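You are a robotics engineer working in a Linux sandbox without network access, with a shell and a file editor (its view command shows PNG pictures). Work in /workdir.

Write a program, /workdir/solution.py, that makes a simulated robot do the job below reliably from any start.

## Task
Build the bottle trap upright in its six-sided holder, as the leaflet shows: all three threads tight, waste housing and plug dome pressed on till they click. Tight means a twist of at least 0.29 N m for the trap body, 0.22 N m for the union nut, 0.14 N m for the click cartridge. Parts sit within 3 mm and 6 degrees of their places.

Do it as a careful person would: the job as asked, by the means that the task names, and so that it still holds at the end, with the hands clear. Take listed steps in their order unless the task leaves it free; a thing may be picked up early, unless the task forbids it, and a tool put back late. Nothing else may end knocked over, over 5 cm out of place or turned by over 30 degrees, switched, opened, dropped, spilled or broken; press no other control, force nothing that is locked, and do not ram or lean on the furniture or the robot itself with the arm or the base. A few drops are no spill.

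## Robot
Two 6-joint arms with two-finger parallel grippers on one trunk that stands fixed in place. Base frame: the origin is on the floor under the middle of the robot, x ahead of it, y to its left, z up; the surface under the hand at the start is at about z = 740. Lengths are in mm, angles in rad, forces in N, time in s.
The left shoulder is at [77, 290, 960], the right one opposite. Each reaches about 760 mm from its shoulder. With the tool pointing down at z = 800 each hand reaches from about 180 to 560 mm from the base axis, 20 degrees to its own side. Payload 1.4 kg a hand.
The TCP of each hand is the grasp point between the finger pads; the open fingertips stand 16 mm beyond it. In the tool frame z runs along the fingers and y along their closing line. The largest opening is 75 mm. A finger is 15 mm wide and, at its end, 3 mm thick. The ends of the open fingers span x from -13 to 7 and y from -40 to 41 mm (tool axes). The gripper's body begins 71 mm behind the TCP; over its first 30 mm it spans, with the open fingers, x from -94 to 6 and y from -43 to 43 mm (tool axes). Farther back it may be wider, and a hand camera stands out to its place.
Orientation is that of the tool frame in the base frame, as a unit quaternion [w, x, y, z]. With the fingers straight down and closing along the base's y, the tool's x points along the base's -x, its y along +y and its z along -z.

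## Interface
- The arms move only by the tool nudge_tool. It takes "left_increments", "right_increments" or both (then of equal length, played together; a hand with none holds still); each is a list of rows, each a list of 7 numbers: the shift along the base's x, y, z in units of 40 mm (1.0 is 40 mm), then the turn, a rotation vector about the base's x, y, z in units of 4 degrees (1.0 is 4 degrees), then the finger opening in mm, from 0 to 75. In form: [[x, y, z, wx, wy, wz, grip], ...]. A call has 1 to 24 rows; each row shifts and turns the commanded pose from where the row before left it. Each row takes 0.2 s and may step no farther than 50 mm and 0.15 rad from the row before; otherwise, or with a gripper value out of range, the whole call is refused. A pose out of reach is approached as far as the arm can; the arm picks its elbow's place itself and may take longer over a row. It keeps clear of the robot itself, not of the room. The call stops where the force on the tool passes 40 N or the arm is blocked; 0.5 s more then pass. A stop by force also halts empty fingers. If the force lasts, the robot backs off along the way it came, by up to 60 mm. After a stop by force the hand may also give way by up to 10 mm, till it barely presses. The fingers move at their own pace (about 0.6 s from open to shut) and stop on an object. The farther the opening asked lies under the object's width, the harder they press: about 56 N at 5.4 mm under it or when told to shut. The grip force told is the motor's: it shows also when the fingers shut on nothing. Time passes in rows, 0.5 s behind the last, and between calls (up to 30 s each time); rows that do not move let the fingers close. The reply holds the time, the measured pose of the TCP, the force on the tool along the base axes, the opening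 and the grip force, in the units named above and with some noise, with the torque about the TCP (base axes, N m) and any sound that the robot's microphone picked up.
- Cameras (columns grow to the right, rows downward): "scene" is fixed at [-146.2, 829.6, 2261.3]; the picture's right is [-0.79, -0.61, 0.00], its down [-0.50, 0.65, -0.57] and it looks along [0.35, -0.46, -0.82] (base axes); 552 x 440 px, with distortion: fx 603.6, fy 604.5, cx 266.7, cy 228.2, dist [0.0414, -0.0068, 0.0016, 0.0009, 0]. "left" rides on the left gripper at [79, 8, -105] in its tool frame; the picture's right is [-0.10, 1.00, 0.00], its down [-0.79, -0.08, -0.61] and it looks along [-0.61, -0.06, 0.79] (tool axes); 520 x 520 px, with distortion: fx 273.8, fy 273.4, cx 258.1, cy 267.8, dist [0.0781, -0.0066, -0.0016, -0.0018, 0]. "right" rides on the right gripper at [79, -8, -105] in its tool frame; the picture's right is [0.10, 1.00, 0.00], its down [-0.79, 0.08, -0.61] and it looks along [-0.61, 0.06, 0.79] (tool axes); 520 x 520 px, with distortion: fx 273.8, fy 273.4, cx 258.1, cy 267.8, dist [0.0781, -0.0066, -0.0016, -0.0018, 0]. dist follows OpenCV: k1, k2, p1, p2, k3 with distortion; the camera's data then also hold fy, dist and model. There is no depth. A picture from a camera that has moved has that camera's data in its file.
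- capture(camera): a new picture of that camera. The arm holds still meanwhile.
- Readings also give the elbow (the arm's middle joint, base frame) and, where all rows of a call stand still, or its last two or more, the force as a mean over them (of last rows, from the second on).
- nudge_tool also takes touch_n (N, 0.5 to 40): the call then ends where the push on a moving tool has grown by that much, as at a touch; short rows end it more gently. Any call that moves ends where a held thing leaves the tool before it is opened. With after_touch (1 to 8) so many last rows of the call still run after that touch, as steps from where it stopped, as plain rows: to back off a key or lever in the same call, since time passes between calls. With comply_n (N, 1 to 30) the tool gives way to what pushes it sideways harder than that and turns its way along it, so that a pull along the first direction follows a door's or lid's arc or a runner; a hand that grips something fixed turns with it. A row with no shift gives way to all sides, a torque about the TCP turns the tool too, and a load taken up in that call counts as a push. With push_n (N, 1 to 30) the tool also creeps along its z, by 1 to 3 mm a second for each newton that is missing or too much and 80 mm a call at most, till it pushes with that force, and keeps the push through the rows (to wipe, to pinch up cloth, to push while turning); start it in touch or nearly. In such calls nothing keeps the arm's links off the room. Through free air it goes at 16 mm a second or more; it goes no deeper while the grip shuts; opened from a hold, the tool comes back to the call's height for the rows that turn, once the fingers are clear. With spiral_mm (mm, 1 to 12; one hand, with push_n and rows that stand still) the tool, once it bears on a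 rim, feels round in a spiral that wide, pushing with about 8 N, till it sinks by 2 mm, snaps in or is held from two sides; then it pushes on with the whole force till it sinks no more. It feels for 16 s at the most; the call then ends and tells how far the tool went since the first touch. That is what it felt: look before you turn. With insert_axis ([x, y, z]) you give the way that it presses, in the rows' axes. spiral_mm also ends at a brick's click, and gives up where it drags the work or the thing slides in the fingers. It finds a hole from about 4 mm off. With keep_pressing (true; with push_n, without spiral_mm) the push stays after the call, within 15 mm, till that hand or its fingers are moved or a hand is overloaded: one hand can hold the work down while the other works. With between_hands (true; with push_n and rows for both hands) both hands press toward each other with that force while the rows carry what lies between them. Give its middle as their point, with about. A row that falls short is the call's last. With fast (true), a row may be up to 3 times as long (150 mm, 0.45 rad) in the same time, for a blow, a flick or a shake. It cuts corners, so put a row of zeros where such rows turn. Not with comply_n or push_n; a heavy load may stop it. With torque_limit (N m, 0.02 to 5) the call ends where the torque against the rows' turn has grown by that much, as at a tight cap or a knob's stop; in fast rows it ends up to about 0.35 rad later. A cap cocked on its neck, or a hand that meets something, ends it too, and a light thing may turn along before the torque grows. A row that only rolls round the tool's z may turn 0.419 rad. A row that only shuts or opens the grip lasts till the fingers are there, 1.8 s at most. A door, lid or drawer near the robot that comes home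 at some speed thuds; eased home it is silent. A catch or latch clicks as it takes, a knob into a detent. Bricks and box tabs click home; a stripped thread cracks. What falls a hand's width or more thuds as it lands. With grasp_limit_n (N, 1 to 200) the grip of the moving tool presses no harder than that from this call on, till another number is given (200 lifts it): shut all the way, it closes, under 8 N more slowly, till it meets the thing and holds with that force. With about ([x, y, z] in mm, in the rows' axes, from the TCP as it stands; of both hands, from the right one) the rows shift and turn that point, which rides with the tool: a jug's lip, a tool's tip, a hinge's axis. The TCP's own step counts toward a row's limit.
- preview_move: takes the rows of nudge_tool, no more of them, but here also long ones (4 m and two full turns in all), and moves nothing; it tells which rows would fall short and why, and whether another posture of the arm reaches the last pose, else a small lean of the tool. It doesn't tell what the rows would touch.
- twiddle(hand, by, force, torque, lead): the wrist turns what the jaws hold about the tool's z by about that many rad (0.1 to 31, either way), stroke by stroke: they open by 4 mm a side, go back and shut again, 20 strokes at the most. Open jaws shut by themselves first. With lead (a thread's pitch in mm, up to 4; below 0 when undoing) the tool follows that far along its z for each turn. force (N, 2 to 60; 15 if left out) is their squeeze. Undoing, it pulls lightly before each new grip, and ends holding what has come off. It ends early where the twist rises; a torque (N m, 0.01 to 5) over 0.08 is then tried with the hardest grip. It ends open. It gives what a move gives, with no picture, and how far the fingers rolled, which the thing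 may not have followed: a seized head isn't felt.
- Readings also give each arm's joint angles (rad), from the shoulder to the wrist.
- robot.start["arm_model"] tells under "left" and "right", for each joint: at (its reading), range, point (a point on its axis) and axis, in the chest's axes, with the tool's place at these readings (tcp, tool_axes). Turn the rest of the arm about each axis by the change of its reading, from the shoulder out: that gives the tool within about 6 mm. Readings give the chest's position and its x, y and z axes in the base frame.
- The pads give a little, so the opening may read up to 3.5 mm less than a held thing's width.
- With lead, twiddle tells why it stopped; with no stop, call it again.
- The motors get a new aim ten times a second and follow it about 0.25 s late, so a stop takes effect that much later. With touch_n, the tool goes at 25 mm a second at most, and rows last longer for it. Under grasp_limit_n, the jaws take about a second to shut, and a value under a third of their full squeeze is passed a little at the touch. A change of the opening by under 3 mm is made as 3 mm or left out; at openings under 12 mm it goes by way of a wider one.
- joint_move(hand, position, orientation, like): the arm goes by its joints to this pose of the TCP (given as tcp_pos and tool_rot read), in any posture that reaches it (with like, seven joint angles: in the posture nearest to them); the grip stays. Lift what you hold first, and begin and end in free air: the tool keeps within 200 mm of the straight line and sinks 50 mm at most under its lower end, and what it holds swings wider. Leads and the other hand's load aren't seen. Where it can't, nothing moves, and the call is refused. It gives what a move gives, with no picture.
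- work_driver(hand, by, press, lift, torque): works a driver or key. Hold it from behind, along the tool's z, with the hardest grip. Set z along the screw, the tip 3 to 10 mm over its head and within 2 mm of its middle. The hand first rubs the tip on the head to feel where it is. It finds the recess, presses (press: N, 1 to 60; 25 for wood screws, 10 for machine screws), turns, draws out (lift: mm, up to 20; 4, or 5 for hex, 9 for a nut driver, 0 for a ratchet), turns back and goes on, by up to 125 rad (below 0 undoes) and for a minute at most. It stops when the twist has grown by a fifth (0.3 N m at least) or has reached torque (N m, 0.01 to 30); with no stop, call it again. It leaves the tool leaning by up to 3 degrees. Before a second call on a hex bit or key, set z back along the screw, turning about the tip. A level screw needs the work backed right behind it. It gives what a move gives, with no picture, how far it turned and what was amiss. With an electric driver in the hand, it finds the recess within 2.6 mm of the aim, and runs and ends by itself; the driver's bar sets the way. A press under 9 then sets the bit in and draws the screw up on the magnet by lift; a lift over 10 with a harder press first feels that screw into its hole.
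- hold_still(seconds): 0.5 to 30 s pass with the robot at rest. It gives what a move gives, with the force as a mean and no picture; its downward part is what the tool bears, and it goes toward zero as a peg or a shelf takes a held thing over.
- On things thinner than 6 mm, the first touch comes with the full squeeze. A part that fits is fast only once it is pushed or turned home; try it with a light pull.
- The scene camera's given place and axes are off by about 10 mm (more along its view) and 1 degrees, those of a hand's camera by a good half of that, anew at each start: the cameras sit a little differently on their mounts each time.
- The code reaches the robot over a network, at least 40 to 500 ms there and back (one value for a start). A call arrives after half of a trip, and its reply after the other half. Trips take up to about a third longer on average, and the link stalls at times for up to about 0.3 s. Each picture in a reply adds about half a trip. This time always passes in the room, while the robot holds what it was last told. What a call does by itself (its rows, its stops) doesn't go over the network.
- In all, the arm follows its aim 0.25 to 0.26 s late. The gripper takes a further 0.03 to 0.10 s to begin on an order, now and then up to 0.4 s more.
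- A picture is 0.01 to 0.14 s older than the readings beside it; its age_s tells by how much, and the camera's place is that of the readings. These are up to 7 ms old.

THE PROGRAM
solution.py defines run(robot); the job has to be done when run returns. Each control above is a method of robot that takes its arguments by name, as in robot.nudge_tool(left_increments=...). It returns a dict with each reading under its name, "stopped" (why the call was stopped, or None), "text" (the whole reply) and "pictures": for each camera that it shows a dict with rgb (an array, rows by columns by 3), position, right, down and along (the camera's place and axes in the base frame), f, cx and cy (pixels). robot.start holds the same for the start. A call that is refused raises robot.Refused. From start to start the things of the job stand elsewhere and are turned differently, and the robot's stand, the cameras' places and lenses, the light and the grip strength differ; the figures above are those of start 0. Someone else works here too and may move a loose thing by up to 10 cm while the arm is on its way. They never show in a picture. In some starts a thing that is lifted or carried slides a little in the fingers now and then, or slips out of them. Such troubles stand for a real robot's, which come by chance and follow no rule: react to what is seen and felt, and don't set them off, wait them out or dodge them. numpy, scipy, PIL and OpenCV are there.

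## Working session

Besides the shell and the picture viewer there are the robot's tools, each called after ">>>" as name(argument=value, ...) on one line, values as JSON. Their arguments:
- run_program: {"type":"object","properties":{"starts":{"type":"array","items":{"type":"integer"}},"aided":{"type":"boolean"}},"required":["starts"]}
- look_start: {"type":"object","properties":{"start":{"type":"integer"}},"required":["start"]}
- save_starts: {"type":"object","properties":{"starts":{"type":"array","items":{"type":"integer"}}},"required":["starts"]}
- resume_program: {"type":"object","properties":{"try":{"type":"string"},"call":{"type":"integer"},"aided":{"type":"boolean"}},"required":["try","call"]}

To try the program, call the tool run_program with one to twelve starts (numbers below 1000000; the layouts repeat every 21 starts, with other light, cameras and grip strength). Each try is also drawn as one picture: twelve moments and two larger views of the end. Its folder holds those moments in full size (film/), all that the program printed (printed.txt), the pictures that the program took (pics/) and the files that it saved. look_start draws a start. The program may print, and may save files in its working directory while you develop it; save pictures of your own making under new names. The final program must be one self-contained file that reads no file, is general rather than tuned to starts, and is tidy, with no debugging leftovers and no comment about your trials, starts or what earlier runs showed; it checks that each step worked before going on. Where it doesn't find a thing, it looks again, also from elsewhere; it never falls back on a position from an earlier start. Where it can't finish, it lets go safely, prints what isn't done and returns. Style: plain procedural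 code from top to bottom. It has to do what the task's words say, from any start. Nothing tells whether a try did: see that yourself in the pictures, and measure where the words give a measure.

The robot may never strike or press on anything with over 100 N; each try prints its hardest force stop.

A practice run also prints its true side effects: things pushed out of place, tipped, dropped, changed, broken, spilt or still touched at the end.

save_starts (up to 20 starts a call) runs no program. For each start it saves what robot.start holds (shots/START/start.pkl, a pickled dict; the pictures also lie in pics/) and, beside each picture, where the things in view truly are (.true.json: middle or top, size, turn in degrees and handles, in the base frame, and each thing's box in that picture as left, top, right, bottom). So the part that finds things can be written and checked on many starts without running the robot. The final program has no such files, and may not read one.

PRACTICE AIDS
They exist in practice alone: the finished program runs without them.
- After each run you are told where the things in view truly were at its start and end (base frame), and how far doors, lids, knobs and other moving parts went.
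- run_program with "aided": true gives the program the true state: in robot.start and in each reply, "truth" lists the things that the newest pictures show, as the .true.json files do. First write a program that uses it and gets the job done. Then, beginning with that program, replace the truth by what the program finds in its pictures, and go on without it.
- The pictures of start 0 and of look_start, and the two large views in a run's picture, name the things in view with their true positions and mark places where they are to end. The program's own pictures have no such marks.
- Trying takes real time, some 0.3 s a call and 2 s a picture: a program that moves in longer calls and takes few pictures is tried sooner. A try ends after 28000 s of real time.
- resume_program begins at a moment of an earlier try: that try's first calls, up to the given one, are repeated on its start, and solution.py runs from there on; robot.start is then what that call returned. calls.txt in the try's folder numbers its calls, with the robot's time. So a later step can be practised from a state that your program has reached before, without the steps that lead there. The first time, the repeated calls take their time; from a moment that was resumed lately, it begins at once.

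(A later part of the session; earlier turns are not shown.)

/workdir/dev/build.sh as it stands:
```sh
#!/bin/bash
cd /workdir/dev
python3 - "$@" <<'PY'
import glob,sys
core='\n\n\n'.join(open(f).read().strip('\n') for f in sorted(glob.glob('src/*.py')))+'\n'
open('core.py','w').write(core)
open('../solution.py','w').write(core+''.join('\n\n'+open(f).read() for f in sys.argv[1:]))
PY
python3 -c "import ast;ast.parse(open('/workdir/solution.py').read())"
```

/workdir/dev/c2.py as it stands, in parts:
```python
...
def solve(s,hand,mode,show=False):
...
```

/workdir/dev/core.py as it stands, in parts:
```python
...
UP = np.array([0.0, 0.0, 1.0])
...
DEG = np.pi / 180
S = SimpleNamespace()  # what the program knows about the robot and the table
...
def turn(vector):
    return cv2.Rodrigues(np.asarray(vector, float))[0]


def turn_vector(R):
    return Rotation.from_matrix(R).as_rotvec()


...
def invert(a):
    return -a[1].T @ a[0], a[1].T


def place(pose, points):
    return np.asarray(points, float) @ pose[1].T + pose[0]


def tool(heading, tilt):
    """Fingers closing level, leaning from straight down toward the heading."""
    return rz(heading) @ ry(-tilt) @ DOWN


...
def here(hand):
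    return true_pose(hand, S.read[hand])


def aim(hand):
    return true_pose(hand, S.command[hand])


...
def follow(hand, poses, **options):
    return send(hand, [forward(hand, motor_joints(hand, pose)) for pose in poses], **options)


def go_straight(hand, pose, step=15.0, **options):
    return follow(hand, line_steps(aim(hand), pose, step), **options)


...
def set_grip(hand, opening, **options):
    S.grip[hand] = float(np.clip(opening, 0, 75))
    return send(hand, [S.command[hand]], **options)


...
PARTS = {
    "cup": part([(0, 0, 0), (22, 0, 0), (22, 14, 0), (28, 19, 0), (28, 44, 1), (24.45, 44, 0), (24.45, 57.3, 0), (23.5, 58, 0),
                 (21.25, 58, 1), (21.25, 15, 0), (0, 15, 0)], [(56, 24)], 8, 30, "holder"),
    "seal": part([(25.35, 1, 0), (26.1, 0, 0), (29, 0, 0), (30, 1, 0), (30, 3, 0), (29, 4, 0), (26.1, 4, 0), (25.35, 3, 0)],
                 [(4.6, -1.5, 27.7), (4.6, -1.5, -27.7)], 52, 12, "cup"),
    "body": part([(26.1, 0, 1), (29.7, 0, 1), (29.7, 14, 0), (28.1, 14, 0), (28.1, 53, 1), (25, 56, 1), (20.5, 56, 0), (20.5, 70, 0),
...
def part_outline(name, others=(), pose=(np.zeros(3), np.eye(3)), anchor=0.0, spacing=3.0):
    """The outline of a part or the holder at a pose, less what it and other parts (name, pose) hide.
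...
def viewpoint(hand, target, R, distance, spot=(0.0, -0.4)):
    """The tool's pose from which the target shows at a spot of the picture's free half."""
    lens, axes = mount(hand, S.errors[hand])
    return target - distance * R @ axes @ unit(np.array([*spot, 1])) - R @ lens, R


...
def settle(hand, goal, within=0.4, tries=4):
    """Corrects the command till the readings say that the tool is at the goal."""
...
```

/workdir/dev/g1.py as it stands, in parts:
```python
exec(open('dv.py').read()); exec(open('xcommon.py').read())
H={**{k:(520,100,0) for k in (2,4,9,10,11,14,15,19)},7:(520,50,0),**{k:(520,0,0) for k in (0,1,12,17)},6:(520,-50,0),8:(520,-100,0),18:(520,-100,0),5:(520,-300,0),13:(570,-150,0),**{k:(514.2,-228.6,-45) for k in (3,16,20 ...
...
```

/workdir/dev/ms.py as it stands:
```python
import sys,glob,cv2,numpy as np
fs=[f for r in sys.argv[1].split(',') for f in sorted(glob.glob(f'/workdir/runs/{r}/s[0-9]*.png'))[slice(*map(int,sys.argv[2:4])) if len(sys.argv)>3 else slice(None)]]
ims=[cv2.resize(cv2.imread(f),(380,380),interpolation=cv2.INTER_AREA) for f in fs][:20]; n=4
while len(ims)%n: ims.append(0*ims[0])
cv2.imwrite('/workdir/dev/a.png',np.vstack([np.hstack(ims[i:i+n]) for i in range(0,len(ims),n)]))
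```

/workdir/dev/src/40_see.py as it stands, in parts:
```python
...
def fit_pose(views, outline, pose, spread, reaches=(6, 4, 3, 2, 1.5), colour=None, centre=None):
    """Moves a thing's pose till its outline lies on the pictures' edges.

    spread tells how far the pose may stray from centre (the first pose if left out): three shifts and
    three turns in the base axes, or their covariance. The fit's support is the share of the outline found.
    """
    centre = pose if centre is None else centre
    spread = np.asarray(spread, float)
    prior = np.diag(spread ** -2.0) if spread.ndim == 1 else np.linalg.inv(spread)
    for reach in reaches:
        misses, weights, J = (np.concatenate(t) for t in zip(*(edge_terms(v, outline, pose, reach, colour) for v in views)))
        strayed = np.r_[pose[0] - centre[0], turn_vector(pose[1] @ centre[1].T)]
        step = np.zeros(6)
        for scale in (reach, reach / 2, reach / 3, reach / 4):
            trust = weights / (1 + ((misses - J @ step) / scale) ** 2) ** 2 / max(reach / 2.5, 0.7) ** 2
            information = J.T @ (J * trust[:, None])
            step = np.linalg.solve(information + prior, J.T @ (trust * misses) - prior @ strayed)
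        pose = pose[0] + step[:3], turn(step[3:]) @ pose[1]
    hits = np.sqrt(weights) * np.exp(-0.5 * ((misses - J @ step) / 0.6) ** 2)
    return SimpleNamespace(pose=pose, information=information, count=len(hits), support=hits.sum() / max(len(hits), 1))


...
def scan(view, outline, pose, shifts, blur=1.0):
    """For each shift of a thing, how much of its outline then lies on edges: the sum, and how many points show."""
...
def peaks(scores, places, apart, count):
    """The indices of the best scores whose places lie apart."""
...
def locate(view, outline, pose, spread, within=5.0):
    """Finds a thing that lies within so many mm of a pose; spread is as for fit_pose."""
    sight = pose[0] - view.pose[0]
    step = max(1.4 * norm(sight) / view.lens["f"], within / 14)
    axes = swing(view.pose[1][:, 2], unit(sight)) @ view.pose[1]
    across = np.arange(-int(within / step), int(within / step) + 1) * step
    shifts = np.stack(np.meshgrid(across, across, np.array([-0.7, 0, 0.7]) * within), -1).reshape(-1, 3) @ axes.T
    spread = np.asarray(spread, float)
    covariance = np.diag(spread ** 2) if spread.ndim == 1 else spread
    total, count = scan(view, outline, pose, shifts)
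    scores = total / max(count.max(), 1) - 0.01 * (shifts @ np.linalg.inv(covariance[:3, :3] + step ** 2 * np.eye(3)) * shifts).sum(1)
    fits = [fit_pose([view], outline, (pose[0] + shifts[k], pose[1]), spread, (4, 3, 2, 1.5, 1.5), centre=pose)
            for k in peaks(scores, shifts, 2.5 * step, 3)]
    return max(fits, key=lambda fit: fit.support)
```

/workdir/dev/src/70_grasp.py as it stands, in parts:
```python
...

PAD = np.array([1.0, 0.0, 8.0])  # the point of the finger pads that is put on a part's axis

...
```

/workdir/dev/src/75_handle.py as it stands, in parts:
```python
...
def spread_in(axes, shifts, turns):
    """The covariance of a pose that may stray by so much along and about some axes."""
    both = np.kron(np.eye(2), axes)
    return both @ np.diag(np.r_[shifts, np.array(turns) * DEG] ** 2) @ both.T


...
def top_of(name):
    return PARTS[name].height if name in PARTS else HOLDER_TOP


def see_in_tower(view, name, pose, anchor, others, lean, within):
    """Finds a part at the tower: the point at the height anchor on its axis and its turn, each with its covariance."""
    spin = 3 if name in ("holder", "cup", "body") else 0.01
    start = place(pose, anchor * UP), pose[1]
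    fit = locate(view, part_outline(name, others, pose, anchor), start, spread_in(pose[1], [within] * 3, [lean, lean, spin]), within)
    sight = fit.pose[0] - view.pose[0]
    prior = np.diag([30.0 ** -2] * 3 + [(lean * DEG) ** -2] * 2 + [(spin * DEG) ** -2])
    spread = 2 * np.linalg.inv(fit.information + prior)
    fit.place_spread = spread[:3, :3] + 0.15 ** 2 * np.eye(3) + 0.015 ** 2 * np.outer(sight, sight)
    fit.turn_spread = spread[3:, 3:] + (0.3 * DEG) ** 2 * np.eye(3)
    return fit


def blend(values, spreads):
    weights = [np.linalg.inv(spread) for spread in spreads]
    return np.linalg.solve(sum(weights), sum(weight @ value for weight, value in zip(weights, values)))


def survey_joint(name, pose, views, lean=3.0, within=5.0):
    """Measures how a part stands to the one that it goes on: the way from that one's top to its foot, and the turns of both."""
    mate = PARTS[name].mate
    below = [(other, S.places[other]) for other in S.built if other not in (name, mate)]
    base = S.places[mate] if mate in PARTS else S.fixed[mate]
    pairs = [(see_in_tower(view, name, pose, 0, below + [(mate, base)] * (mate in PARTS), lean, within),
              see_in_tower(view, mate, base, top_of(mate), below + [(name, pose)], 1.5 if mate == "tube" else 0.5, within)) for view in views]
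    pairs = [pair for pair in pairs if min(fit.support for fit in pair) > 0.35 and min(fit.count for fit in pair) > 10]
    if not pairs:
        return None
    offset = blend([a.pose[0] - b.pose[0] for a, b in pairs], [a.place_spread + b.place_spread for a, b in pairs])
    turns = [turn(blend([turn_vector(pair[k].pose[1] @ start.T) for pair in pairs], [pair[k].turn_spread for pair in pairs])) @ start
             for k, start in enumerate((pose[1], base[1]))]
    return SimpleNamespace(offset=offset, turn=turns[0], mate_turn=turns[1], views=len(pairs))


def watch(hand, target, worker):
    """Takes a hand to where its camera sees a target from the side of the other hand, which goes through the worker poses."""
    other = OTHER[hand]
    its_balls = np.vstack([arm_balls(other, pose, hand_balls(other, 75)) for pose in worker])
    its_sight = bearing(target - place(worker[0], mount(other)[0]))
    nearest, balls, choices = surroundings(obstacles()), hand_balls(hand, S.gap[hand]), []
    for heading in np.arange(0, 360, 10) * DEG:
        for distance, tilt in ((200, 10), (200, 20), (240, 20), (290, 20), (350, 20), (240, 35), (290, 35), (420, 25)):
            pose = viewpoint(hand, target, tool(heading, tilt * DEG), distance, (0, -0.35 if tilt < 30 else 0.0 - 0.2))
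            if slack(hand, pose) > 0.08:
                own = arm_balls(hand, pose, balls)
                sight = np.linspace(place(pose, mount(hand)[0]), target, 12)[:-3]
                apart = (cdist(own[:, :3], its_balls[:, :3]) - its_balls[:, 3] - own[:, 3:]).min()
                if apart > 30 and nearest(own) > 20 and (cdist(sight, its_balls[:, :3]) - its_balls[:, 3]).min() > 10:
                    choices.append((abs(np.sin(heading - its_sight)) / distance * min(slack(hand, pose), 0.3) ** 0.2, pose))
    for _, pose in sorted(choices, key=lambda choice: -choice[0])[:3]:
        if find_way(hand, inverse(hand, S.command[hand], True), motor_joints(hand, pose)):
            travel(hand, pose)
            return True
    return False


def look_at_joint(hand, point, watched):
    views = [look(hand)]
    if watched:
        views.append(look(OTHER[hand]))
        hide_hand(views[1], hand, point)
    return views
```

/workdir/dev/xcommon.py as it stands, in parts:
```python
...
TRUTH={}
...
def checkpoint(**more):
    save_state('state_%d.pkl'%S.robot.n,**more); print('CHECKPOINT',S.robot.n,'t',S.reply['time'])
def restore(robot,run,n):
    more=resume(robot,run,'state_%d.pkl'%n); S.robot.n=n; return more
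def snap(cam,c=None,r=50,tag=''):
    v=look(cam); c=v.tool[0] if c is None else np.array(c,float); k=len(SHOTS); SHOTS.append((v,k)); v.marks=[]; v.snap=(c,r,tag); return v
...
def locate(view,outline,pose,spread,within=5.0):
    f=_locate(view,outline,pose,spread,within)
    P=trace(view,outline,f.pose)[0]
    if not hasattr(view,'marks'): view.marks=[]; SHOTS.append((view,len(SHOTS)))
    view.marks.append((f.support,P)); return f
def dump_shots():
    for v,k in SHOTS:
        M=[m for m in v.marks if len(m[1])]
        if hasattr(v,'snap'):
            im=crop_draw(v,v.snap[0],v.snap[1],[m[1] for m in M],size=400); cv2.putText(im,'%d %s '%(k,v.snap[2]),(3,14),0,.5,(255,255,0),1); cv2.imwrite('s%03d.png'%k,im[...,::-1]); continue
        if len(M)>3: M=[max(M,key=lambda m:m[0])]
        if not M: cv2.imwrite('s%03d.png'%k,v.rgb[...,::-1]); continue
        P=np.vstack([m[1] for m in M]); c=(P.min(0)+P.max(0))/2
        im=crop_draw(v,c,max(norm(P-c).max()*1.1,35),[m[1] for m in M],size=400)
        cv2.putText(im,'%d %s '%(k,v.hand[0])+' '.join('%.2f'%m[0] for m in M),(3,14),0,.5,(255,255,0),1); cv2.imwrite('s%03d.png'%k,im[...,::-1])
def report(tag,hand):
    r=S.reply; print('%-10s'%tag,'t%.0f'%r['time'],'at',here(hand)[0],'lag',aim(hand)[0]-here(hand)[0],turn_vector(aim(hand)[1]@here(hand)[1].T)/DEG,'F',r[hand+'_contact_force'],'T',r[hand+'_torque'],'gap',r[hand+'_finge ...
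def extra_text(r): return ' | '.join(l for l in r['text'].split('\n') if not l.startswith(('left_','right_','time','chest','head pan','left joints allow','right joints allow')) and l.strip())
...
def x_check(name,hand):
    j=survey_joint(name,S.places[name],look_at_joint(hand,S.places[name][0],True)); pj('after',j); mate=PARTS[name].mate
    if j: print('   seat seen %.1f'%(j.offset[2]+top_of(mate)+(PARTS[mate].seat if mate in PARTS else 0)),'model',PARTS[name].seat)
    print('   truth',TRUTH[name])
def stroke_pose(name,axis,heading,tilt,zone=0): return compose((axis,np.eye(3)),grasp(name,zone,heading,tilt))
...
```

>>> resume_program(try="014_start19", call=199, aided=true)

```text
start 19: the program ran to its end; ended at 436 s after 88 calls; force stops 0; side effects: none; picture: runs/015_start19/film.png
truly, at the start (base frame, mm): trap cup middle [647.0, 428.0, 769.0], turned 82.0 degrees; cup seal middle [465.0, -67.0, 756.0], turned -90.0 degrees; dip tube middle [522.0, 420.0, 790.0], turned -92.0 degrees; cone washer middle [463.0, -145.0, 758.0], turned -93.0 degrees; basin gasket middle [607.0, -31.0, 744.0], turned -7.0 degrees; waste strainer middle [302.0, -277.0, 751.0], turned 104.0 degrees; trap body middle [423.0, 502.0, 766.0], turned 141.0 degrees; union nut middle [358.0, 261.0, 752.0], turned 175.0 degrees; waste housing middle [365.0, 160.0, 764.0], turned -86.0 degrees; click cartridge middle [410.0, 5.0, 751.0], turned -144.0 degrees; plug dome middle [616.0, -311.0, 751.0], turned 50.0 degrees
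truly, at the end (base frame, mm): trap cup middle [520.0, 100.0, 777.0], turned 30.0 degrees; cup seal middle [521.0, 100.0, 794.0], turned -18.0 degrees; cone washer middle [463.0, -145.0, 758.0], turned -93.0 degrees; basin gasket middle [607.0, -31.0, 744.0], turned -7.0 degrees; waste strainer middle [302.0, -277.0, 751.0], turned 104.0 degrees; trap body middle [514.0, 94.0, 833.0], turned -133.0 degrees; union nut middle [358.0, 261.0, 752.0], turned 175.0 degrees; waste housing middle [365.0, 160.0, 764.0], turned -86.0 degrees; click cartridge middle [410.0, 5.0, 751.0], turned -144.0 degrees; plug dome middle [616.0, -311.0, 751.0], turned 50.0 degrees; leaflet middle [813.0, 90.0, 873.0], turned -95.0 degrees
0, 874.0]}
strokes left 22.0 56.33166855246357 160
{'name': 'trap body', 'centre': [519.0, 108.0, 838.0], 'size': [77.0, 60.0, 72.0], 'yaw': 99.0, 'tilt': 0, 'foot_top_z': [802.0, 874.0]}
CHECKPOINT 207 t 289.1
closed     t292 at [523.31  96.94 876.87] lag [-1.55 -1.28 -1.47] [ 0.25  0.13 -0.21] F [-3.8, 1.4, 0.7] T [0.01, -0.02, -0.01] gap 39.7 14.8  
T [0.09 0.11 0.14 0.08 0.1  0.12] Z [877.11 876.56 876.97 876.63 876.13 876.7 ] -20.0 [801.0, 874.0] 1 [-6.2, 0.0, -1.2]
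CHECKPOINT 217 t 306.7
closed     t309 at [523.83  96.97 879.6 ] lag [-2.07 -1.31 -2.92] [ 0.43  0.5  -0.28] F [8.5, -5.1, 3.0] T [-0.02, 0.04, 0.0] gap 39.2 13.9  
T [0.12 0.13 0.13 0.13 0.1  0.09] Z [878.92 878.87 878.68 879.41 878.45 878.83] -139.0 [800.0, 873.0] 1 [-0.4, -0.9, 0.7]
CHECKPOINT 227 t 323.6
closed     t326 at [522.48  98.28 879.92] lag [-0.71 -2.62 -1.1 ] [ 0.44  0.23 -0.17] F [-1.7, 0.8, -0.2] T [-0.02, -0.04, 0.02] gap 39.2 11.7  
T [0.08 0.1  0.08 0.07 0.11 0.07] Z [879.46 879.73 879.75 879.59 880.03 880.24] 102.0 [800.0, 874.0] 1 [-3.6, 0.7, 0.1]
CHECKPOINT 237 t 340.6
closed     t343 at [522.89  98.27 883.02] lag [-1.12 -2.61 -2.79] [ 0.36  0.32 -0.06] F [4.9, -2.1, 2.9] T [0.0, 0.08, 0.0] gap 39.2 11.6  
T [0.07 0.1  0.08 0.03 0.09 0.09] Z [882.79 882.56 882.89 882.49 882.36 882.65] -17.0 [798.0, 872.0] 1 [6.0, -3.4, 1.4]
CHECKPOINT 247 t 358.0
closed     t363 at [520.32  99.75 886.28] lag [ 1.45 -4.09 -3.65] [-0.2  -0.23 -0.13] F [3.5, -1.3, 2.4] T [-0.01, 0.0, 0.05] gap 2.4 14.2  
T [0.08 0.1  0.06 0.13 0.05 0.09] Z [886.18 885.46 885.92 885.88 886.38 885.57] -134.0 [792.0, 876.0] 8 [-6.1, 1.7, 0.5]
CHECKPOINT 257 t 377.9
closed     t382 at [522.6   98.94 887.72] lag [-0.83 -3.28 -2.17] [ 0.42 -0.05  0.05] F [4.9, -1.9, 1.2] T [0.01, 0.02, 0.01] gap 0.0 24.2  
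T [0.08 0.05 0.05 0.06 0.03 0.06] Z [886.5  888.12 886.63 888.45 888.23 888.5 ] -133.0 [797.0, 869.0] 0 [-7.4, 1.6, -1.8]
CHECKPOINT 267 t 397.1
closed     t401 at [523.37  98.8  892.21] lag [-1.6  -3.14 -3.73] [ 0.5  -0.13 -0.06] F [-3.2, 2.1, -0.4] T [-0.01, 0.03, 0.0] gap 0.0 32.9  
T [0.05 0.04 0.07 0.07 0.03 0.03] Z [890.8  889.72 889.3  891.42 891.68 890.97] -133.0 [797.0, 869.0] 0 [7.7, -2.6, 1.5]
CHECKPOINT 277 t 416.5
closed     t421 at [523.28  99.85 893.19] lag [-1.51 -4.19 -2.24] [ 0.25 -0.39 -0.04] F [3.7, -2.2, -0.4] T [0.0, -0.01, 0.03] gap 0.0 29.9  
T [0.05 0.06 0.07 0.09 0.04 0.05] Z [892.6  892.42 892.49 893.54 893.6  893.88] -133.0 [797.0, 869.0] 0 [6.6, -2.3, 1.9]
CHECKPOINT 287 t 435.9
```

```bash
cd /workdir; grep -v "^closed" runs/015_start19/printed.txt | cut -c1-250
```

```text
after None
   truth {'name': 'trap body', 'centre': [519.0, 108.0, 838.0], 'size': [77.0, 60.0, 72.0], 'yaw': 99.0, 'tilt': 0, 'foot_top_z': [802.0, 874.0]}
strokes left 22.0 56.33166855246357 160
{'name': 'trap body', 'centre': [519.0, 108.0, 838.0], 'size': [77.0, 60.0, 72.0], 'yaw': 99.0, 'tilt': 0, 'foot_top_z': [802.0, 874.0]}
CHECKPOINT 207 t 289.1
T [0.09 0.11 0.14 0.08 0.1  0.12] Z [877.11 876.56 876.97 876.63 876.13 876.7 ] -20.0 [801.0, 874.0] 1 [-6.2, 0.0, -1.2]
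CHECKPOINT 217 t 306.7
T [0.12 0.13 0.13 0.13 0.1  0.09] Z [878.92 878.87 878.68 879.41 878.45 878.83] -139.0 [800.0, 873.0] 1 [-0.4, -0.9, 0.7]
CHECKPOINT 227 t 323.6
T [0.08 0.1  0.08 0.07 0.11 0.07] Z [879.46 879.73 879.75 879.59 880.03 880.24] 102.0 [800.0, 874.0] 1 [-3.6, 0.7, 0.1]
CHECKPOINT 237 t 340.6
T [0.07 0.1  0.08 0.03 0.09 0.09] Z [882.79 882.56 882.89 882.49 882.36 882.65] -17.0 [798.0, 872.0] 1 [6.0, -3.4, 1.4]
CHECKPOINT 247 t 358.0
T [0.08 0.1  0.06 0.13 0.05 0.09] Z [886.18 885.46 885.92 885.88 886.38 885.57] -134.0 [792.0, 876.0] 8 [-6.1, 1.7, 0.5]
CHECKPOINT 257 t 377.9
T [0.08 0.05 0.05 0.06 0.03 0.06] Z [886.5  888.12 886.63 888.45 888.23 888.5 ] -133.0 [797.0, 869.0] 0 [-7.4, 1.6, -1.8]
CHECKPOINT 267 t 397.1
T [0.05 0.04 0.07 0.07 0.03 0.03] Z [890.8  889.72 889.3  891.42 891.68 890.97] -133.0 [797.0, 869.0] 0 [7.7, -2.6, 1.5]
CHECKPOINT 277 t 416.5
T [0.05 0.06 0.07 0.09 0.04 0.05] Z [892.6  892.42 892.49 893.54 893.6  893.88] -133.0 [797.0, 869.0] 0 [6.6, -2.3, 1.9]
CHECKPOINT 287 t 435.9
```

```bash
cd /workdir/dev; python3 - <<'E'
s=open('src/40_see.py').read()
s=s.replace('''    total, count = scan(view, outline, pose, shifts)
''','''    shown = outline(place(invert(pose), view.pose[0]))
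    total, count = scan(view, lambda eye: shown, pose, shifts)
''')
s=s.replace('''    fits = [fit_pose([view], outline, (pose[0] + shifts[k], pose[1]), spread, (4, 3, 2, 1.5, 1.5), centre=pose)
            for k in peaks(scores, shifts, 2.5 * step, 3)]
    return max(fits, key=lambda fit: fit.support)''','''    fits = [fit_pose([view], lambda eye: shown, (pose[0] + shifts[k], pose[1]), spread, (4, 3, 2, 1.5), centre=pose)
            for k in peaks(scores, shifts, 2.5 * step, 3)]
    best = max(fits, key=lambda fit: fit.support * min(fit.count / max(count.max(), 1) + 0.2, 1) - 0.01 * fit.strayed)
    return fit_pose([view], outline, best.pose, spread, (2, 1.5), centre=pose)''')
s=s.replace('''    return SimpleNamespace(pose=pose, information=information, count=len(hits), support=hits.sum() / max(len(hits), 1))''','''    return SimpleNamespace(pose=pose, information=information, count=len(hits), support=hits.sum() / max(len(hits), 1),
                           strayed=(strayed + step) @ prior @ (strayed + step))''')
open('src/40_see.py','w').write(s)
s=open('src/75_handle.py').read()
i,j=s.index('def see_in_tower'),s.index('def watch')
s=s[:i]+'''def see_in_tower(view, name, pose, anchor, others, lean, within):
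    """Finds a part at the tower: the point at the height anchor on its axis and its turn, each with its covariance."""
    spin = 3 if name in ("holder", "cup", "body") else 0.01
    start = place(pose, anchor * UP), pose[1]
    fit = locate(view, part_outline(name, others, pose, anchor), start, spread_in(pose[1], [within] * 3, [lean, lean, spin]), within)
    sight = fit.pose[0] - view.pose[0]
    prior = np.diag([30.0 ** -2] * 3 + [(lean * DEG) ** -2] * 2 + [(spin * DEG) ** -2])
    spread = 2 * np.linalg.inv(fit.information + prior)
    fit.place_spread = spread[:3, :3] + 0.15 ** 2 * np.eye(3) + 0.015 ** 2 * np.outer(sight, sight)
    fit.turn_spread = spread[3:, 3:] + (0.3 * DEG) ** 2 * np.eye(3)
    return fit


def see_tower(view, tower, name, pose):
    """How far a picture shows the top of the tower from where it is thought to be, past a part at a pose."""
    top = place(tower[-1][1], top_of(tower[-1][0]) * UP)

    def outline(eye):
        curves = []
        for part_name, at in tower[-4:]:
            others = [(name, pose)] + [entry for entry in tower[1:] if entry[0] != part_name]
            points, tangents = part_outline(part_name, others, at, spacing=4)(place(invert(at), eye + top))
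            curves.append((place(at, points) - top, tangents @ at[1].T))
        return [np.vstack(c) for c in zip(*curves)]
    return locate(view, outline, (top, np.eye(3)), [3.5] * 3 + [0.4 * DEG] * 3, 6).pose[0] - top


def blend(values, spreads):
    weights = [np.linalg.inv(spread) for spread in spreads]
    return np.linalg.solve(sum(weights), sum(weight @ value for weight, value in zip(weights, values)))


def survey_joint(name, pose, views, held=True, lean=3.0, within=4.0):
    """Measures how a part stands to the one that it goes on: the way from that one's top to its foot, and the turns of both."""
    mate = PARTS[name].mate
    tower = [("holder", S.fixed["holder"])] + [(other, S.places[other]) for other in S.built if other != name]
    base, pairs = dict(tower)[mate], []
    for view in views:
        shift = see_tower(view, tower, name, pose)
        moved = [(other, (at[0] + shift, at[1])) for other, at in tower[1:]]
        start = pose if held and view is views[0] else (pose[0] + shift, pose[1])
        upper = see_in_tower(view, name, start, 0, moved, lean, within)
        others = [(name, upper.pose)] + [entry for entry in moved if entry[0] != mate]
        loose = 2.0 if mate == "tube" else 0.7
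        lower = see_in_tower(view, mate, (base[0] + shift, base[1]), top_of(mate), others, loose, loose + 0.5)
        if min(upper.support, lower.support) > 0.35 and min(upper.count, lower.count) > 10:
            pairs.append((upper, lower))
    if not pairs:
        return None
    expected = pose[0] - place(base, top_of(mate) * UP)
    offset = blend([expected] + [a.pose[0] - b.pose[0] for a, b in pairs], [9 * np.eye(3)] + [a.place_spread + b.place_spread for a, b in pairs])
    turns = [turn(blend([turn_vector(pair[k].pose[1] @ start.T) for pair in pairs], [pair[k].turn_spread for pair in pairs])) @ start
             for k, start in enumerate((pose[1], base[1]))]
    return SimpleNamespace(offset=offset, turn=turns[0], mate_turn=turns[1], views=len(pairs))


'''+s[j:]
s=s.replace('''        for distance, tilt in ((200, 10), (200, 20), (240, 20), (290, 20), (350, 20), (240, 35), (290, 35), (420, 25)):
            pose = viewpoint(hand, target, tool(heading, tilt * DEG), distance, (0, -0.35 if tilt < 30 else 0.0 - 0.2))''','''        for distance, tilt in ((190, 52), (220, 52), (220, 64), (260, 52), (260, 64), (320, 52), (320, 64), (400, 52)):
            pose = viewpoint(hand, target, tool(heading, tilt * DEG), distance, (0, -0.3))''')
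open('src/75_handle.py','w').write(s)
s=open('xcommon.py').read()
s=s.replace("look_at_joint(hand,S.places[name][0],True))","look_at_joint(hand,S.places[name][0],True),False)")
s=s.replace("        if len(M)>3: M=[max(M,key=lambda m:m[0])]","        if len(M)==3: M=M[1:]\n        if len(M)>3: M=[max(M,key=lambda m:m[0])]")
s=s.replace("        P=np.vstack([m[1] for m in M]); c=","        P=np.vstack([m[1] for m in M]); c=")
open('xcommon.py','w').write(s)
E
cat > e5.py <<'E'
def run(robot):
    try:
        m=restore(robot,'015_start19',247); name='body'; hand,tilt,hi,lo=m['hand'],m['tilt'],m['hi'],m['lo']; axis=np.r_[m['axis'][:2],795.]
        go_straight(hand,stroke_pose(name,axis,hi,tilt),3); report('start',hand)
        for k,f in enumerate((12,12,12,18,25,35,50,200)):
            set_grip(hand,0,grasp_limit_n=f); report('closed',hand); T=[];Z=[]
            for a in np.arange(hi,lo+1e-3,-10*DEG)[:12 if k<3 else 5]:
                r=follow(hand,[stroke_pose(name,axis-[0,0,1.5],a-d*DEG,tilt) for d in (3.3,6.7,10)]); T.append(r[hand+'_torque'][2]); Z.append(turn_vector(aim(hand)[1]@here(hand)[1].T)[2]/DEG)
                if extra_text(r): print(extra_text(r))
            snap(hand,None,60); print(f,'T',np.array(T),'\n lag',np.array(Z),'\n',TRUTH[name]['yaw'],TRUTH[name]['foot_top_z'],TRUTH[name]['tilt'],TRUTH['cup']['yaw'],TRUTH['cup']['foot_top_z'],r[hand+'_contact_force'])
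            set_grip(hand,55); follow(hand,[stroke_pose(name,axis,a,tilt) for a in np.linspace(a-10*DEG,hi,17)[1:]]); checkpoint(hand=hand,tilt=tilt,hi=hi,lo=lo,axis=axis)
    finally: dump_shots()
E
./build.sh xcommon.py e5.py
```

```text
(no output)
```

>>> resume_program(try="015_start19", call=247, aided=true)

```text
start 19: the program ran to its end; ended at 512 s after 94 calls; force stops 0; side effects: none; picture: runs/016_start19/film.png
truly, at the start (base frame, mm): trap cup middle [647.0, 428.0, 769.0], turned 82.0 degrees; cup seal middle [465.0, -67.0, 756.0], turned -90.0 degrees; dip tube middle [522.0, 420.0, 790.0], turned -92.0 degrees; cone washer middle [463.0, -145.0, 758.0], turned -93.0 degrees; basin gasket middle [607.0, -31.0, 744.0], turned -7.0 degrees; waste strainer middle [302.0, -277.0, 751.0], turned 104.0 degrees; trap body middle [423.0, 502.0, 766.0], turned 141.0 degrees; union nut middle [358.0, 261.0, 752.0], turned 175.0 degrees; waste housing middle [365.0, 160.0, 764.0], turned -86.0 degrees; click cartridge middle [410.0, 5.0, 751.0], turned -144.0 degrees; plug dome middle [616.0, -311.0, 751.0], turned 50.0 degrees
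truly, at the end (base frame, mm): trap cup middle [438.0, 139.0, 770.0], turned 171.0 degrees; cup seal middle [435.0, 122.0, 770.0], turned -21.0 degrees; cone washer middle [463.0, -145.0, 758.0], turned -93.0 degrees; basin gasket middle [607.0, -31.0, 744.0], turned -7.0 degrees; waste strainer middle [302.0, -277.0, 751.0], turned 104.0 degrees; trap body middle [420.0, 86.0, 766.0], turned 169.0 degrees; union nut middle [358.0, 261.0, 752.0], turned 175.0 degrees; waste housing middle [365.0, 160.0, 764.0], turned -86.0 degrees; click cartridge middle [405.0, 1.0, 751.0], turned 126.0 degrees; plug dome middle [616.0, -311.0, 751.0], turned 50.0 degrees; leaflet middle [813.0, 90.0, 873.0], turned -95.0 degrees
.9  -0.5  -0.45 -0.69 -0.95 -0.89 -0.51 -0.6  -0.58 -0.45] 
 -136.0 [797.0, 870.0] 1 27.0 [748.0, 807.0] [6.3, -2.6, -0.7]
CHECKPOINT 264 t 383.9
closed     t386 at [522.58  98.9  871.09] lag [-0.81 -3.24 -1.7 ] [ 0.27 -0.    0.03] F [4.6, -2.0, 0.5] T [0.03, -0.04, 0.0] gap 39.4 10.9  
12 T [0.09 0.09 0.1  0.11 0.1  0.1  0.07 0.09 0.12 0.08 0.08 0.04] 
 lag [-0.58 -0.51 -0.78 -0.61 -0.67 -0.62 -0.68 -0.71 -0.67 -0.29 -0.55 -0.33] 
 104.0 [796.0, 869.0] 1 27.0 [748.0, 807.0] [5.0, -3.1, 0.6]
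CHECKPOINT 280 t 408.2
closed     t410 at [523.73  98.22 871.8 ] lag [-1.96 -2.56 -2.4 ] [0.4  0.19 0.09] F [-4.8, 3.2, -0.2] T [-0.03, -0.04, -0.01] gap 39.2 15.6  
stopped in row 2 (left hand): the held thing left the tool; the commanded pose is now the measured one
12 T [0.12 0.29 0.14 0.17 0.06 0.   0.07 0.03 0.05 0.07 0.09 0.07] 
 lag [-0.83 -2.02 -1.27 -1.4  -0.45  0.   -0.52 -0.72 -0.28 -0.11 -0.16 -0.08] 
 94.0 [792.0, 876.0] 9 29.0 [745.0, 815.0] [-6.1, 1.3, 3.8]
CHECKPOINT 296 t 434.8
closed     t439 at [527.22  95.36 871.61] lag [-5.45  0.3  -2.21] [ 0.43  1.54 -0.06] F [-3.4, 1.0, 1.0] T [-0.03, -0.11, 0.04] gap 2.7 27.5  
18 T [0.09 0.03 0.06 0.02 0.13] 
 lag [-0.61 -1.04 -0.76 -0.7  -0.52] 
 49.0 [780.0, 886.0] 37 -22.0 [738.0, 830.0] [3.8, -3.1, 1.3]
CHECKPOINT 305 t 451.6
closed     t455 at [518.44  97.26 866.9 ] lag [ 3.32 -1.61  2.5 ] [ 0.23 -0.42  0.21] F [4.0, -1.2, 0.9] T [-0.01, -0.02, -0.02] gap 0.0 5.1  
25 T [0.09 0.02 0.05 0.03 0.05] 
 lag [-0.05 -0.27 -0.12 -0.06 -0.14] 
 169.0 [726.0, 806.0] 91 171.0 [729.0, 810.0] [-7.4, 3.7, 0.3]
CHECKPOINT 314 t 467.6
closed     t470 at [519.18  96.04 868.39] lag [ 2.59 -0.38  1.01] [ 0.46 -0.55  0.12] F [-4.2, 2.6, -0.4] T [0.04, -0.03, -0.02] gap 0.0 46.2  
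35 T [0.   0.04 0.07 0.02 0.01] 
 lag [-0.06 -0.31 -0.04  0.01 -0.24] 
 169.0 [726.0, 806.0] 91 171.0 [729.0, 810.0] [4.8, -2.8, -0.1]
CHECKPOINT 323 t 483.1
closed     t485 at [518.37  97.21 869.34] lag [ 3.4  -1.55  0.06] [ 0.54 -0.28  0.24] F [-3.5, 1.7, -0.4] T [0.01, -0.04, -0.01] gap 0.0 0.1  
50 T [0.01 0.05 0.01 0.   0.03] 
 lag [-0.39 -0.01 -0.04 -0.17  0.1 ] 
 169.0 [726.0, 806.0] 91 171.0 [729.0, 810.0] [4.4, -2.5, 0.1]
CHECKPOINT 332 t 497.9
closed     t499 at [516.58  96.45 868.12] lag [ 5.19 -0.79  1.27] [ 0.51 -0.67  0.26] F [2.4, -2.0, -0.7] T [-0.02, 0.05, 0.02] gap 0.0 45.8  
200 T [0.05 0.02 0.04 0.07 0.04] 
 lag [-0.16 -0.32 -0.18 -0.   -0.01] 
 169.0 [726.0, 806.0] 91 171.0 [729.0, 810.0] [-6.2, 2.3, -0.7]
CHECKPOINT 341 t 511.7
```

```bash
cd /workdir; head -c 1200 runs/016_start19/printed.txt | cut -c1-250
```

```text
start      t360 at [522.42  98.4  872.  ] lag [-0.65 -2.74 -2.6 ] [ 0.52 -0.26  0.18] F [1.4, -1.3, 0.9] T [0.0, 0.02, -0.02] gap 55.1 0.1  
closed     t362 at [522.35  98.57 872.39] lag [-0.58 -2.91 -2.99] [ 0.48 -0.27 -0.19] F [0.3, -0.9, 0.5] T [-0.02, 0.0, -0.03] gap 39.4 12.8  
12 T [0.09 0.11 0.06 0.07 0.09 0.11 0.15 0.04 0.09 0.08 0.09 0.1 ] 
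 lag [-0.26 -0.59 -0.9  -0.5  -0.45 -0.69 -0.95 -0.89 -0.51 -0.6  -0.58 -0.45] 
 -136.0 [797.0, 870.0] 1 27.0 [748.0, 807.0] [6.3, -2.6, -0.7]
CHECKPOINT 264 t 383.9
closed     t386 at [522.58  98.9  871.09] lag [-0.81 -3.24 -1.7 ] [ 0.27 -0.    0.03] F [4.6, -2.0, 0.5] T [0.03, -0.04, 0.0] gap 39.4 10.9  
12 T [0.09 0.09 0.1  0.11 0.1  0.1  0.07 0.09 0.12 0.08 0.08 0.04] 
 lag [-0.58 -0.51 -0.78 -0.61 -0.67 -0.62 -0.68 -0.71 -0.67 -0.29 -0.55 -0.33] 
 104.0 [796.0, 869.0] 1 27.0 [748.0, 807.0] [5.0, -3.1, 0.6]
CHECKPOINT 280 t 408.2
closed     t410 at [523.73  98.22 871.8 ] lag [-1.96 -2.56 -2.4 ] [0.4  0.19 0.09] F [-4.8, 3.2, -0.2] T [-0.03, -0.04, -0.01] gap 39.2 15.6  
stopped in row 2 (left hand): the held thing left the tool; the commanded pose is now the measured one
12 T [0.12 0.29 0.14 0.17 0.06 0.   0.07 0.03 0.05 0.07 0.09 0
```

```bash
cd /workdir/dev; python3 ms.py 016_start19 0 4
```

```text
(no output)
```

View /workdir/dev/a.png

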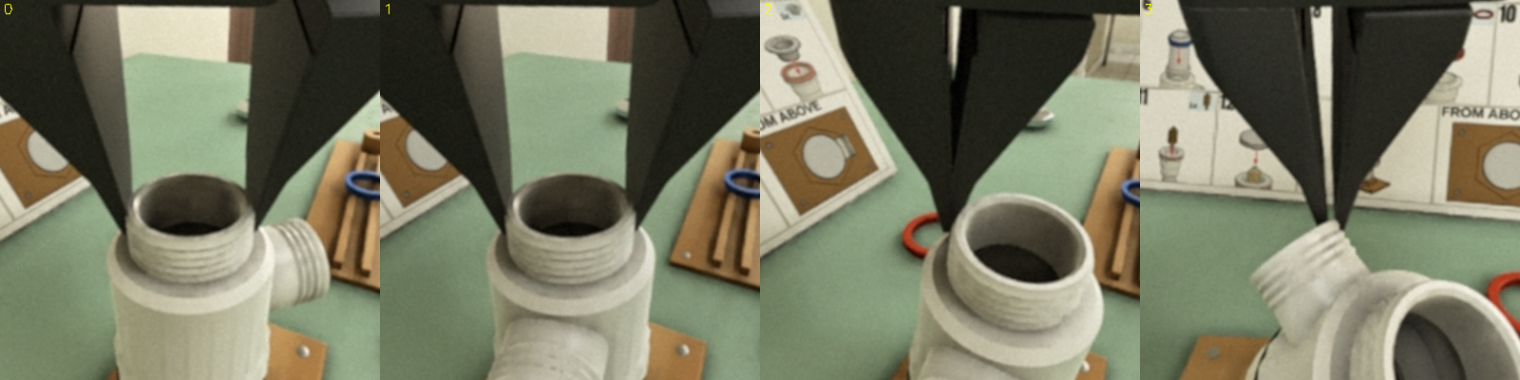

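```bash
cd /workdir/dev; sed -i 's/^PAD = np.array(\[1.0, 0.0, 8.0\])/PAD = np.array([-2.0, 0.0, 8.0])/' src/70_grasp.py
cat > e5.py <<'E'
def run(robot):
    try:
        m=restore(robot,'016_start19',280); name='body'; hand,tilt,hi,lo=m['hand'],m['tilt'],m['hi'],m['lo']; axis=np.r_[m['axis'][:2],795.5]
        g=stroke_pose(name,axis,hi,tilt); go_straight(hand,g,3); settle(hand,g); report('start',hand); bias=aim(hand)[0]-here(hand)[0]
        set_grip(hand,0,grasp_limit_n=200); report('closed',hand); checkpoint(hand=hand,tilt=tilt,hi=hi,lo=lo,axis=axis,bias=bias); R0=here(hand)[1]
        for a in np.arange(2,90,2):
            r=follow(hand,[stroke_pose(name,axis+bias-[0,0,1],hi-a*DEG,tilt)])
            print(a,'turned %.1f'%(-turn_vector(here(hand)[1]@R0.T)[2]/DEG),'T',r[hand+'_torque'],'F',r[hand+'_contact_force'],S.gap[hand],r[hand+'_grasp_force'],extra_text(r))
            if a%10==0: snap(hand,None,60); print('   ',TRUTH[name]['yaw'],TRUTH[name]['foot_top_z'],TRUTH[name]['tilt'],TRUTH['cup']['yaw'],TRUTH['cup']['foot_top_z'])
            if r['stopped']: break
    finally: dump_shots()
E
./build.sh xcommon.py e5.py
```

```text
(no output)
```

>>> resume_program(try="016_start19", call=280, aided=true)

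```text
start 19: the program ran to its end; ended at 459 s after 56 calls; force stops 0; side effects: bt body is still touched; picture: runs/017_start19/film.png
truly, at the start (base frame, mm): trap cup middle [647.0, 428.0, 769.0], turned 82.0 degrees; cup seal middle [465.0, -67.0, 756.0], turned -90.0 degrees; dip tube middle [522.0, 420.0, 790.0], turned -92.0 degrees; cone washer middle [463.0, -145.0, 758.0], turned -93.0 degrees; basin gasket middle [607.0, -31.0, 744.0], turned -7.0 degrees; waste strainer middle [302.0, -277.0, 751.0], turned 104.0 degrees; trap body middle [423.0, 502.0, 766.0], turned 141.0 degrees; union nut middle [358.0, 261.0, 752.0], turned 175.0 degrees; waste housing middle [365.0, 160.0, 764.0], turned -86.0 degrees; click cartridge middle [410.0, 5.0, 751.0], turned -144.0 degrees; plug dome middle [616.0, -311.0, 751.0], turned 50.0 degrees
truly, at the end (base frame, mm): trap cup middle [517.0, 102.0, 780.0], turned 31.0 degrees; cup seal middle [515.0, 104.0, 797.0], turned -20.0 degrees; cone washer middle [463.0, -145.0, 758.0], turned -93.0 degrees; basin gasket middle [607.0, -31.0, 744.0], turned -7.0 degrees; waste strainer middle [302.0, -277.0, 751.0], turned 104.0 degrees; trap body middle [509.0, 115.0, 834.0], turned 87.0 degrees; union nut middle [358.0, 261.0, 752.0], turned 175.0 degrees; waste housing middle [365.0, 160.0, 764.0], turned -86.0 degrees; click cartridge middle [410.0, 5.0, 751.0], turned -144.0 degrees; plug dome middle [616.0, -311.0, 751.0], turned 50.0 degrees; leaflet middle [813.0, 90.0, 873.0], turned -95.0 degrees
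d 17.0 T [0.13, 0.18, 0.97] F [3.8, -3.5, 4.2] 38.9 60.1 
24 turned 18.1 T [0.32, 0.29, 1.36] F [3.2, -4.0, 6.0] 38.9 59.7 
26 turned 19.1 T [0.26, 0.24, 1.58] F [2.5, -4.0, 3.7] 38.9 59.7 
28 turned 20.2 T [0.23, 0.37, 1.65] F [5.2, -5.3, 3.8] 38.9 59.9 
30 turned 22.9 T [0.12, 0.17, 1.42] F [3.9, -4.2, 3.2] 39.4 60.1 
    85.0 [795.0, 869.0] 1 26.0 [748.0, 807.0]
32 turned 25.5 T [0.12, 0.22, 1.12] F [5.8, -3.8, 5.2] 39.4 59.8 
34 turned 27.7 T [0.14, 0.12, 1.11] F [3.4, -2.0, 1.3] 39.7 60.6 
36 turned 30.5 T [0.09, 0.13, 1.05] F [5.5, -3.1, 2.4] 39.7 60.1 
38 turned 32.5 T [0.1, 0.05, 1.01] F [2.9, -2.4, 1.3] 39.7 60.7 
40 turned 35.2 T [0.06, 0.03, 0.9] F [2.7, -1.4, 1.4] 39.7 60.3 
    84.0 [796.0, 869.0] 1 26.0 [748.0, 807.0]
42 turned 37.7 T [0.1, 0.06, 0.7] F [3.2, -2.5, 1.8] 39.7 60.4 
44 turned 40.3 T [0.09, 0.03, 0.59] F [4.4, -1.4, 0.6] 39.4 59.9 
46 turned 42.8 T [0.03, -0.06, 0.47] F [1.6, -0.5, 0.6] 39.2 59.7 
48 turned 45.1 T [0.02, -0.05, 0.38] F [-2.6, 1.1, 0.0] 38.9 58.9 
50 turned 46.5 T [-0.09, -0.18, 0.62] F [-7.2, 3.2, -1.0] 38.6 57.9 
    84.0 [796.0, 868.0] 0 26.0 [748.0, 806.0]
52 turned 47.3 T [0.01, 0.15, 0.88] F [8.1, -4.9, 1.9] 38.9 58.5 
54 turned 48.4 T [0.05, 0.05, 0.94] F [3.4, -3.4, 1.1] 38.6 57.8 
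56 turned 49.2 T [0.03, -0.11, 1.1] F [-8.3, 3.1, 0.7] 38.6 58.5 
58 turned 49.6 T [0.22, 0.29, 1.42] F [6.6, -5.4, 2.3] 38.6 58.1 
60 turned 52.7 T [0.03, 0.01, 1.23] F [-3.6, 2.3, -0.2] 38.9 59.8 
    83.0 [795.0, 869.0] 1 26.0 [748.0, 807.0]
62 turned 54.2 T [0.03, 0.01, 1.37] F [-7.0, 1.6, -0.2] 38.9 59.0 
64 turned 56.7 T [0.17, 0.1, 1.29] F [2.5, -2.1, -0.4] 39.2 60.1 
66 turned 59.3 T [0.15, -0.03, 1.2] F [-3.4, 1.0, -0.7] 39.4 60.0 
68 turned 61.7 T [0.11, 0.05, 1.11] F [4.8, -3.0, -0.6] 39.7 60.4 
70 turned 66.0 T [0.13, 0.06, 0.48] F [8.8, -2.9, -1.0] 38.9 58.2 
    84.0 [795.0, 870.0] 2 27.0 [747.0, 808.0]
72 turned 69.0 T [0.05, -0.09, 0.47] F [-0.4, -0.3, -0.1] 38.6 56.4 
74 turned 70.6 T [0.07, -0.11, 0.54] F [4.0, -3.6, 0.5] 38.3 55.4 
76 turned 72.2 T [0.09, -0.01, 0.64] F [5.5, -3.2, 0.7] 38.1 53.5 
78 turned 73.6 T [-0.02, -0.05, 0.81] F [6.1, -2.1, -0.1] 38.1 53.7 
80 turned 75.1 T [0.15, 0.07, 0.91] F [8.0, -4.8, 0.0] 38.1 54.3 
    83.0 [794.0, 871.0] 3 26.0 [747.0, 809.0]
82 turned 76.7 T [0.07, -0.05, 0.85] F [1.4, -1.2, -0.4] 38.1 53.9 
84 turned 83.5 T [-0.02, -0.03, 0.02] F [0.3, -0.3, -0.6] 0.0 45.5 stopped in row 1 (left hand): the held thing left the tool; the commanded pose is now the measured one
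```

```bash
cd /workdir; head -c 2600 runs/017_start19/printed.txt | cut -c1-250
```

```text
start      t413 at [519.7   92.79 868.55] lag [-0.76 -3.55 -1.22] [ 0.45  0.01 -0.11] F [4.8, -2.0, 0.3] T [-0.01, 0.04, -0.03] gap 55.4 0.1  
closed     t415 at [520.23  93.34 870.07] lag [-1.29 -4.09 -2.74] [ 0.58  0.2  -0.05] F [3.3, -1.9, 2.4] T [0.04, 0.02, -0.01] gap 38.9 59.6  
CHECKPOINT 286 t 414.6
2 turned 1.6 T [-0.03, 0.11, 0.07] F [7.6, -4.3, 2.7] 38.9 60.4 
4 turned 3.6 T [0.02, 0.08, 0.09] F [5.1, -4.2, 3.2] 38.9 60.2 
6 turned 5.7 T [0.05, -0.03, 0.06] F [-6.9, 3.4, 1.6] 38.9 60.0 
8 turned 7.5 T [-0.01, -0.06, 0.15] F [-9.0, 4.4, -1.3] 38.9 60.2 
10 turned 9.2 T [0.04, 0.0, 0.16] F [-6.8, 3.5, -0.2] 38.9 59.6 
    95.0 [796.0, 868.0] 0 27.0 [748.0, 806.0]
12 turned 10.8 T [0.09, 0.05, 0.31] F [-3.4, 0.6, 0.7] 38.9 59.5 
14 turned 12.0 T [0.06, 0.08, 0.35] F [-1.7, -0.4, 0.6] 38.9 60.4 
16 turned 13.2 T [0.11, 0.15, 0.43] F [4.9, -3.6, 3.5] 38.9 59.3 
18 turned 14.7 T [0.14, 0.14, 0.65] F [-1.3, 0.1, 2.0] 38.9 59.7 
20 turned 15.8 T [0.0, -0.06, 0.95] F [-7.1, 3.1, 0.3] 38.9 60.8 
    89.0 [795.0, 869.0] 1 26.0 [748.0, 807.0]
22 turned 17.0 T [0.13, 0.18, 0.97] F [3.8, -3.5, 4.2] 38.9 60.1 
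24 turned 18.1 T [0.32, 0.29, 1.36] F [3.2, -4.0, 6.0] 38.9 59.7 
26 turned 19.1 T [0.26, 0.24, 1.58] F [2.5, -4.0, 3.7] 38.9 59.7 
28 turned 20.2 T [0.23, 0.37, 1.65] F [5.2, -5.3, 3.8] 38.9 59.9 
30 turned 22.9 T [0.12, 0.17, 1.42] F [3.9, -4.2, 3.2] 39.4 60.1 
    85.0 [795.0, 869.0] 1 26.0 [748.0, 807.0]
32 turned 25.5 T [0.12, 0.22, 1.12] F [5.8, -3.8, 5.2] 39.4 59.8 
34 turned 27.7 T [0.14, 0.12, 1.11] F [3.4, -2.0, 1.3] 39.7 60.6 
36 turned 30.5 T [0.09, 0.13, 1.05] F [5.5, -3.1, 2.4] 39.7 60.1 
38 turned 32.5 T [0.1, 0.05, 1.01] F [2.9, -2.4, 1.3] 39.7 60.7 
40 turned 35.2 T [0.06, 0.03, 0.9] F [2.7, -1.4, 1.4] 39.7 60.3 
    84.0 [796.0, 869.0] 1 26.0 [748.0, 807.0]
42 turned 37.7 T [0.1, 0.06, 0.7] F [3.2, -2.5, 1.8] 39.7 60.4 
44 turned 40.3 T [0.09, 0.03, 0.59] F [4.4, -1.4, 0.6] 39.4 59.9 
46 turned 42.8 T [0.03, -0.06, 0.47] F [1.6, -0.5, 0.6] 39.2 59.7 
48 turned 45.1 T [0.02, -0.05, 0.38] F [-2.6, 1.1, 0.0] 38.9 58.9 
50 turned 46.5 T [-0.09, -0.18, 0.62] F [-7.2, 3.2, -1.0] 38.6 57.9 
    84.0 [796.0, 868.0] 0 26.0 [748.0, 806.0]
52 turned 47.3 T [0.01, 0.15, 0.88] F [8.1, -4.9, 1.9] 38.9 58.5 
54 turned 48.4 T [0.05, 0.05, 0.94] F [3.4, -3.4, 1.1] 38.6 57.8 
56 turned 49.2 T [0.03, -0.11, 1.1] F [-8.3, 3.1, 0.7] 38.6 58.5 
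58 turned 49.6 T [0.22, 0.29, 1.42] F [6.6, -5.4, 2.3] 38.6 58.1 
60 turned 52.7 T [0.03, 0.01, 1.23] F [-3.6, 2.3, -0.2] 38.9 59.8 
    83.0 [795.0, 869.0] 1 26.0 [748.0, 807.0]
62 turned 54.2 T [0.03, 0.01, 1.37] 
```

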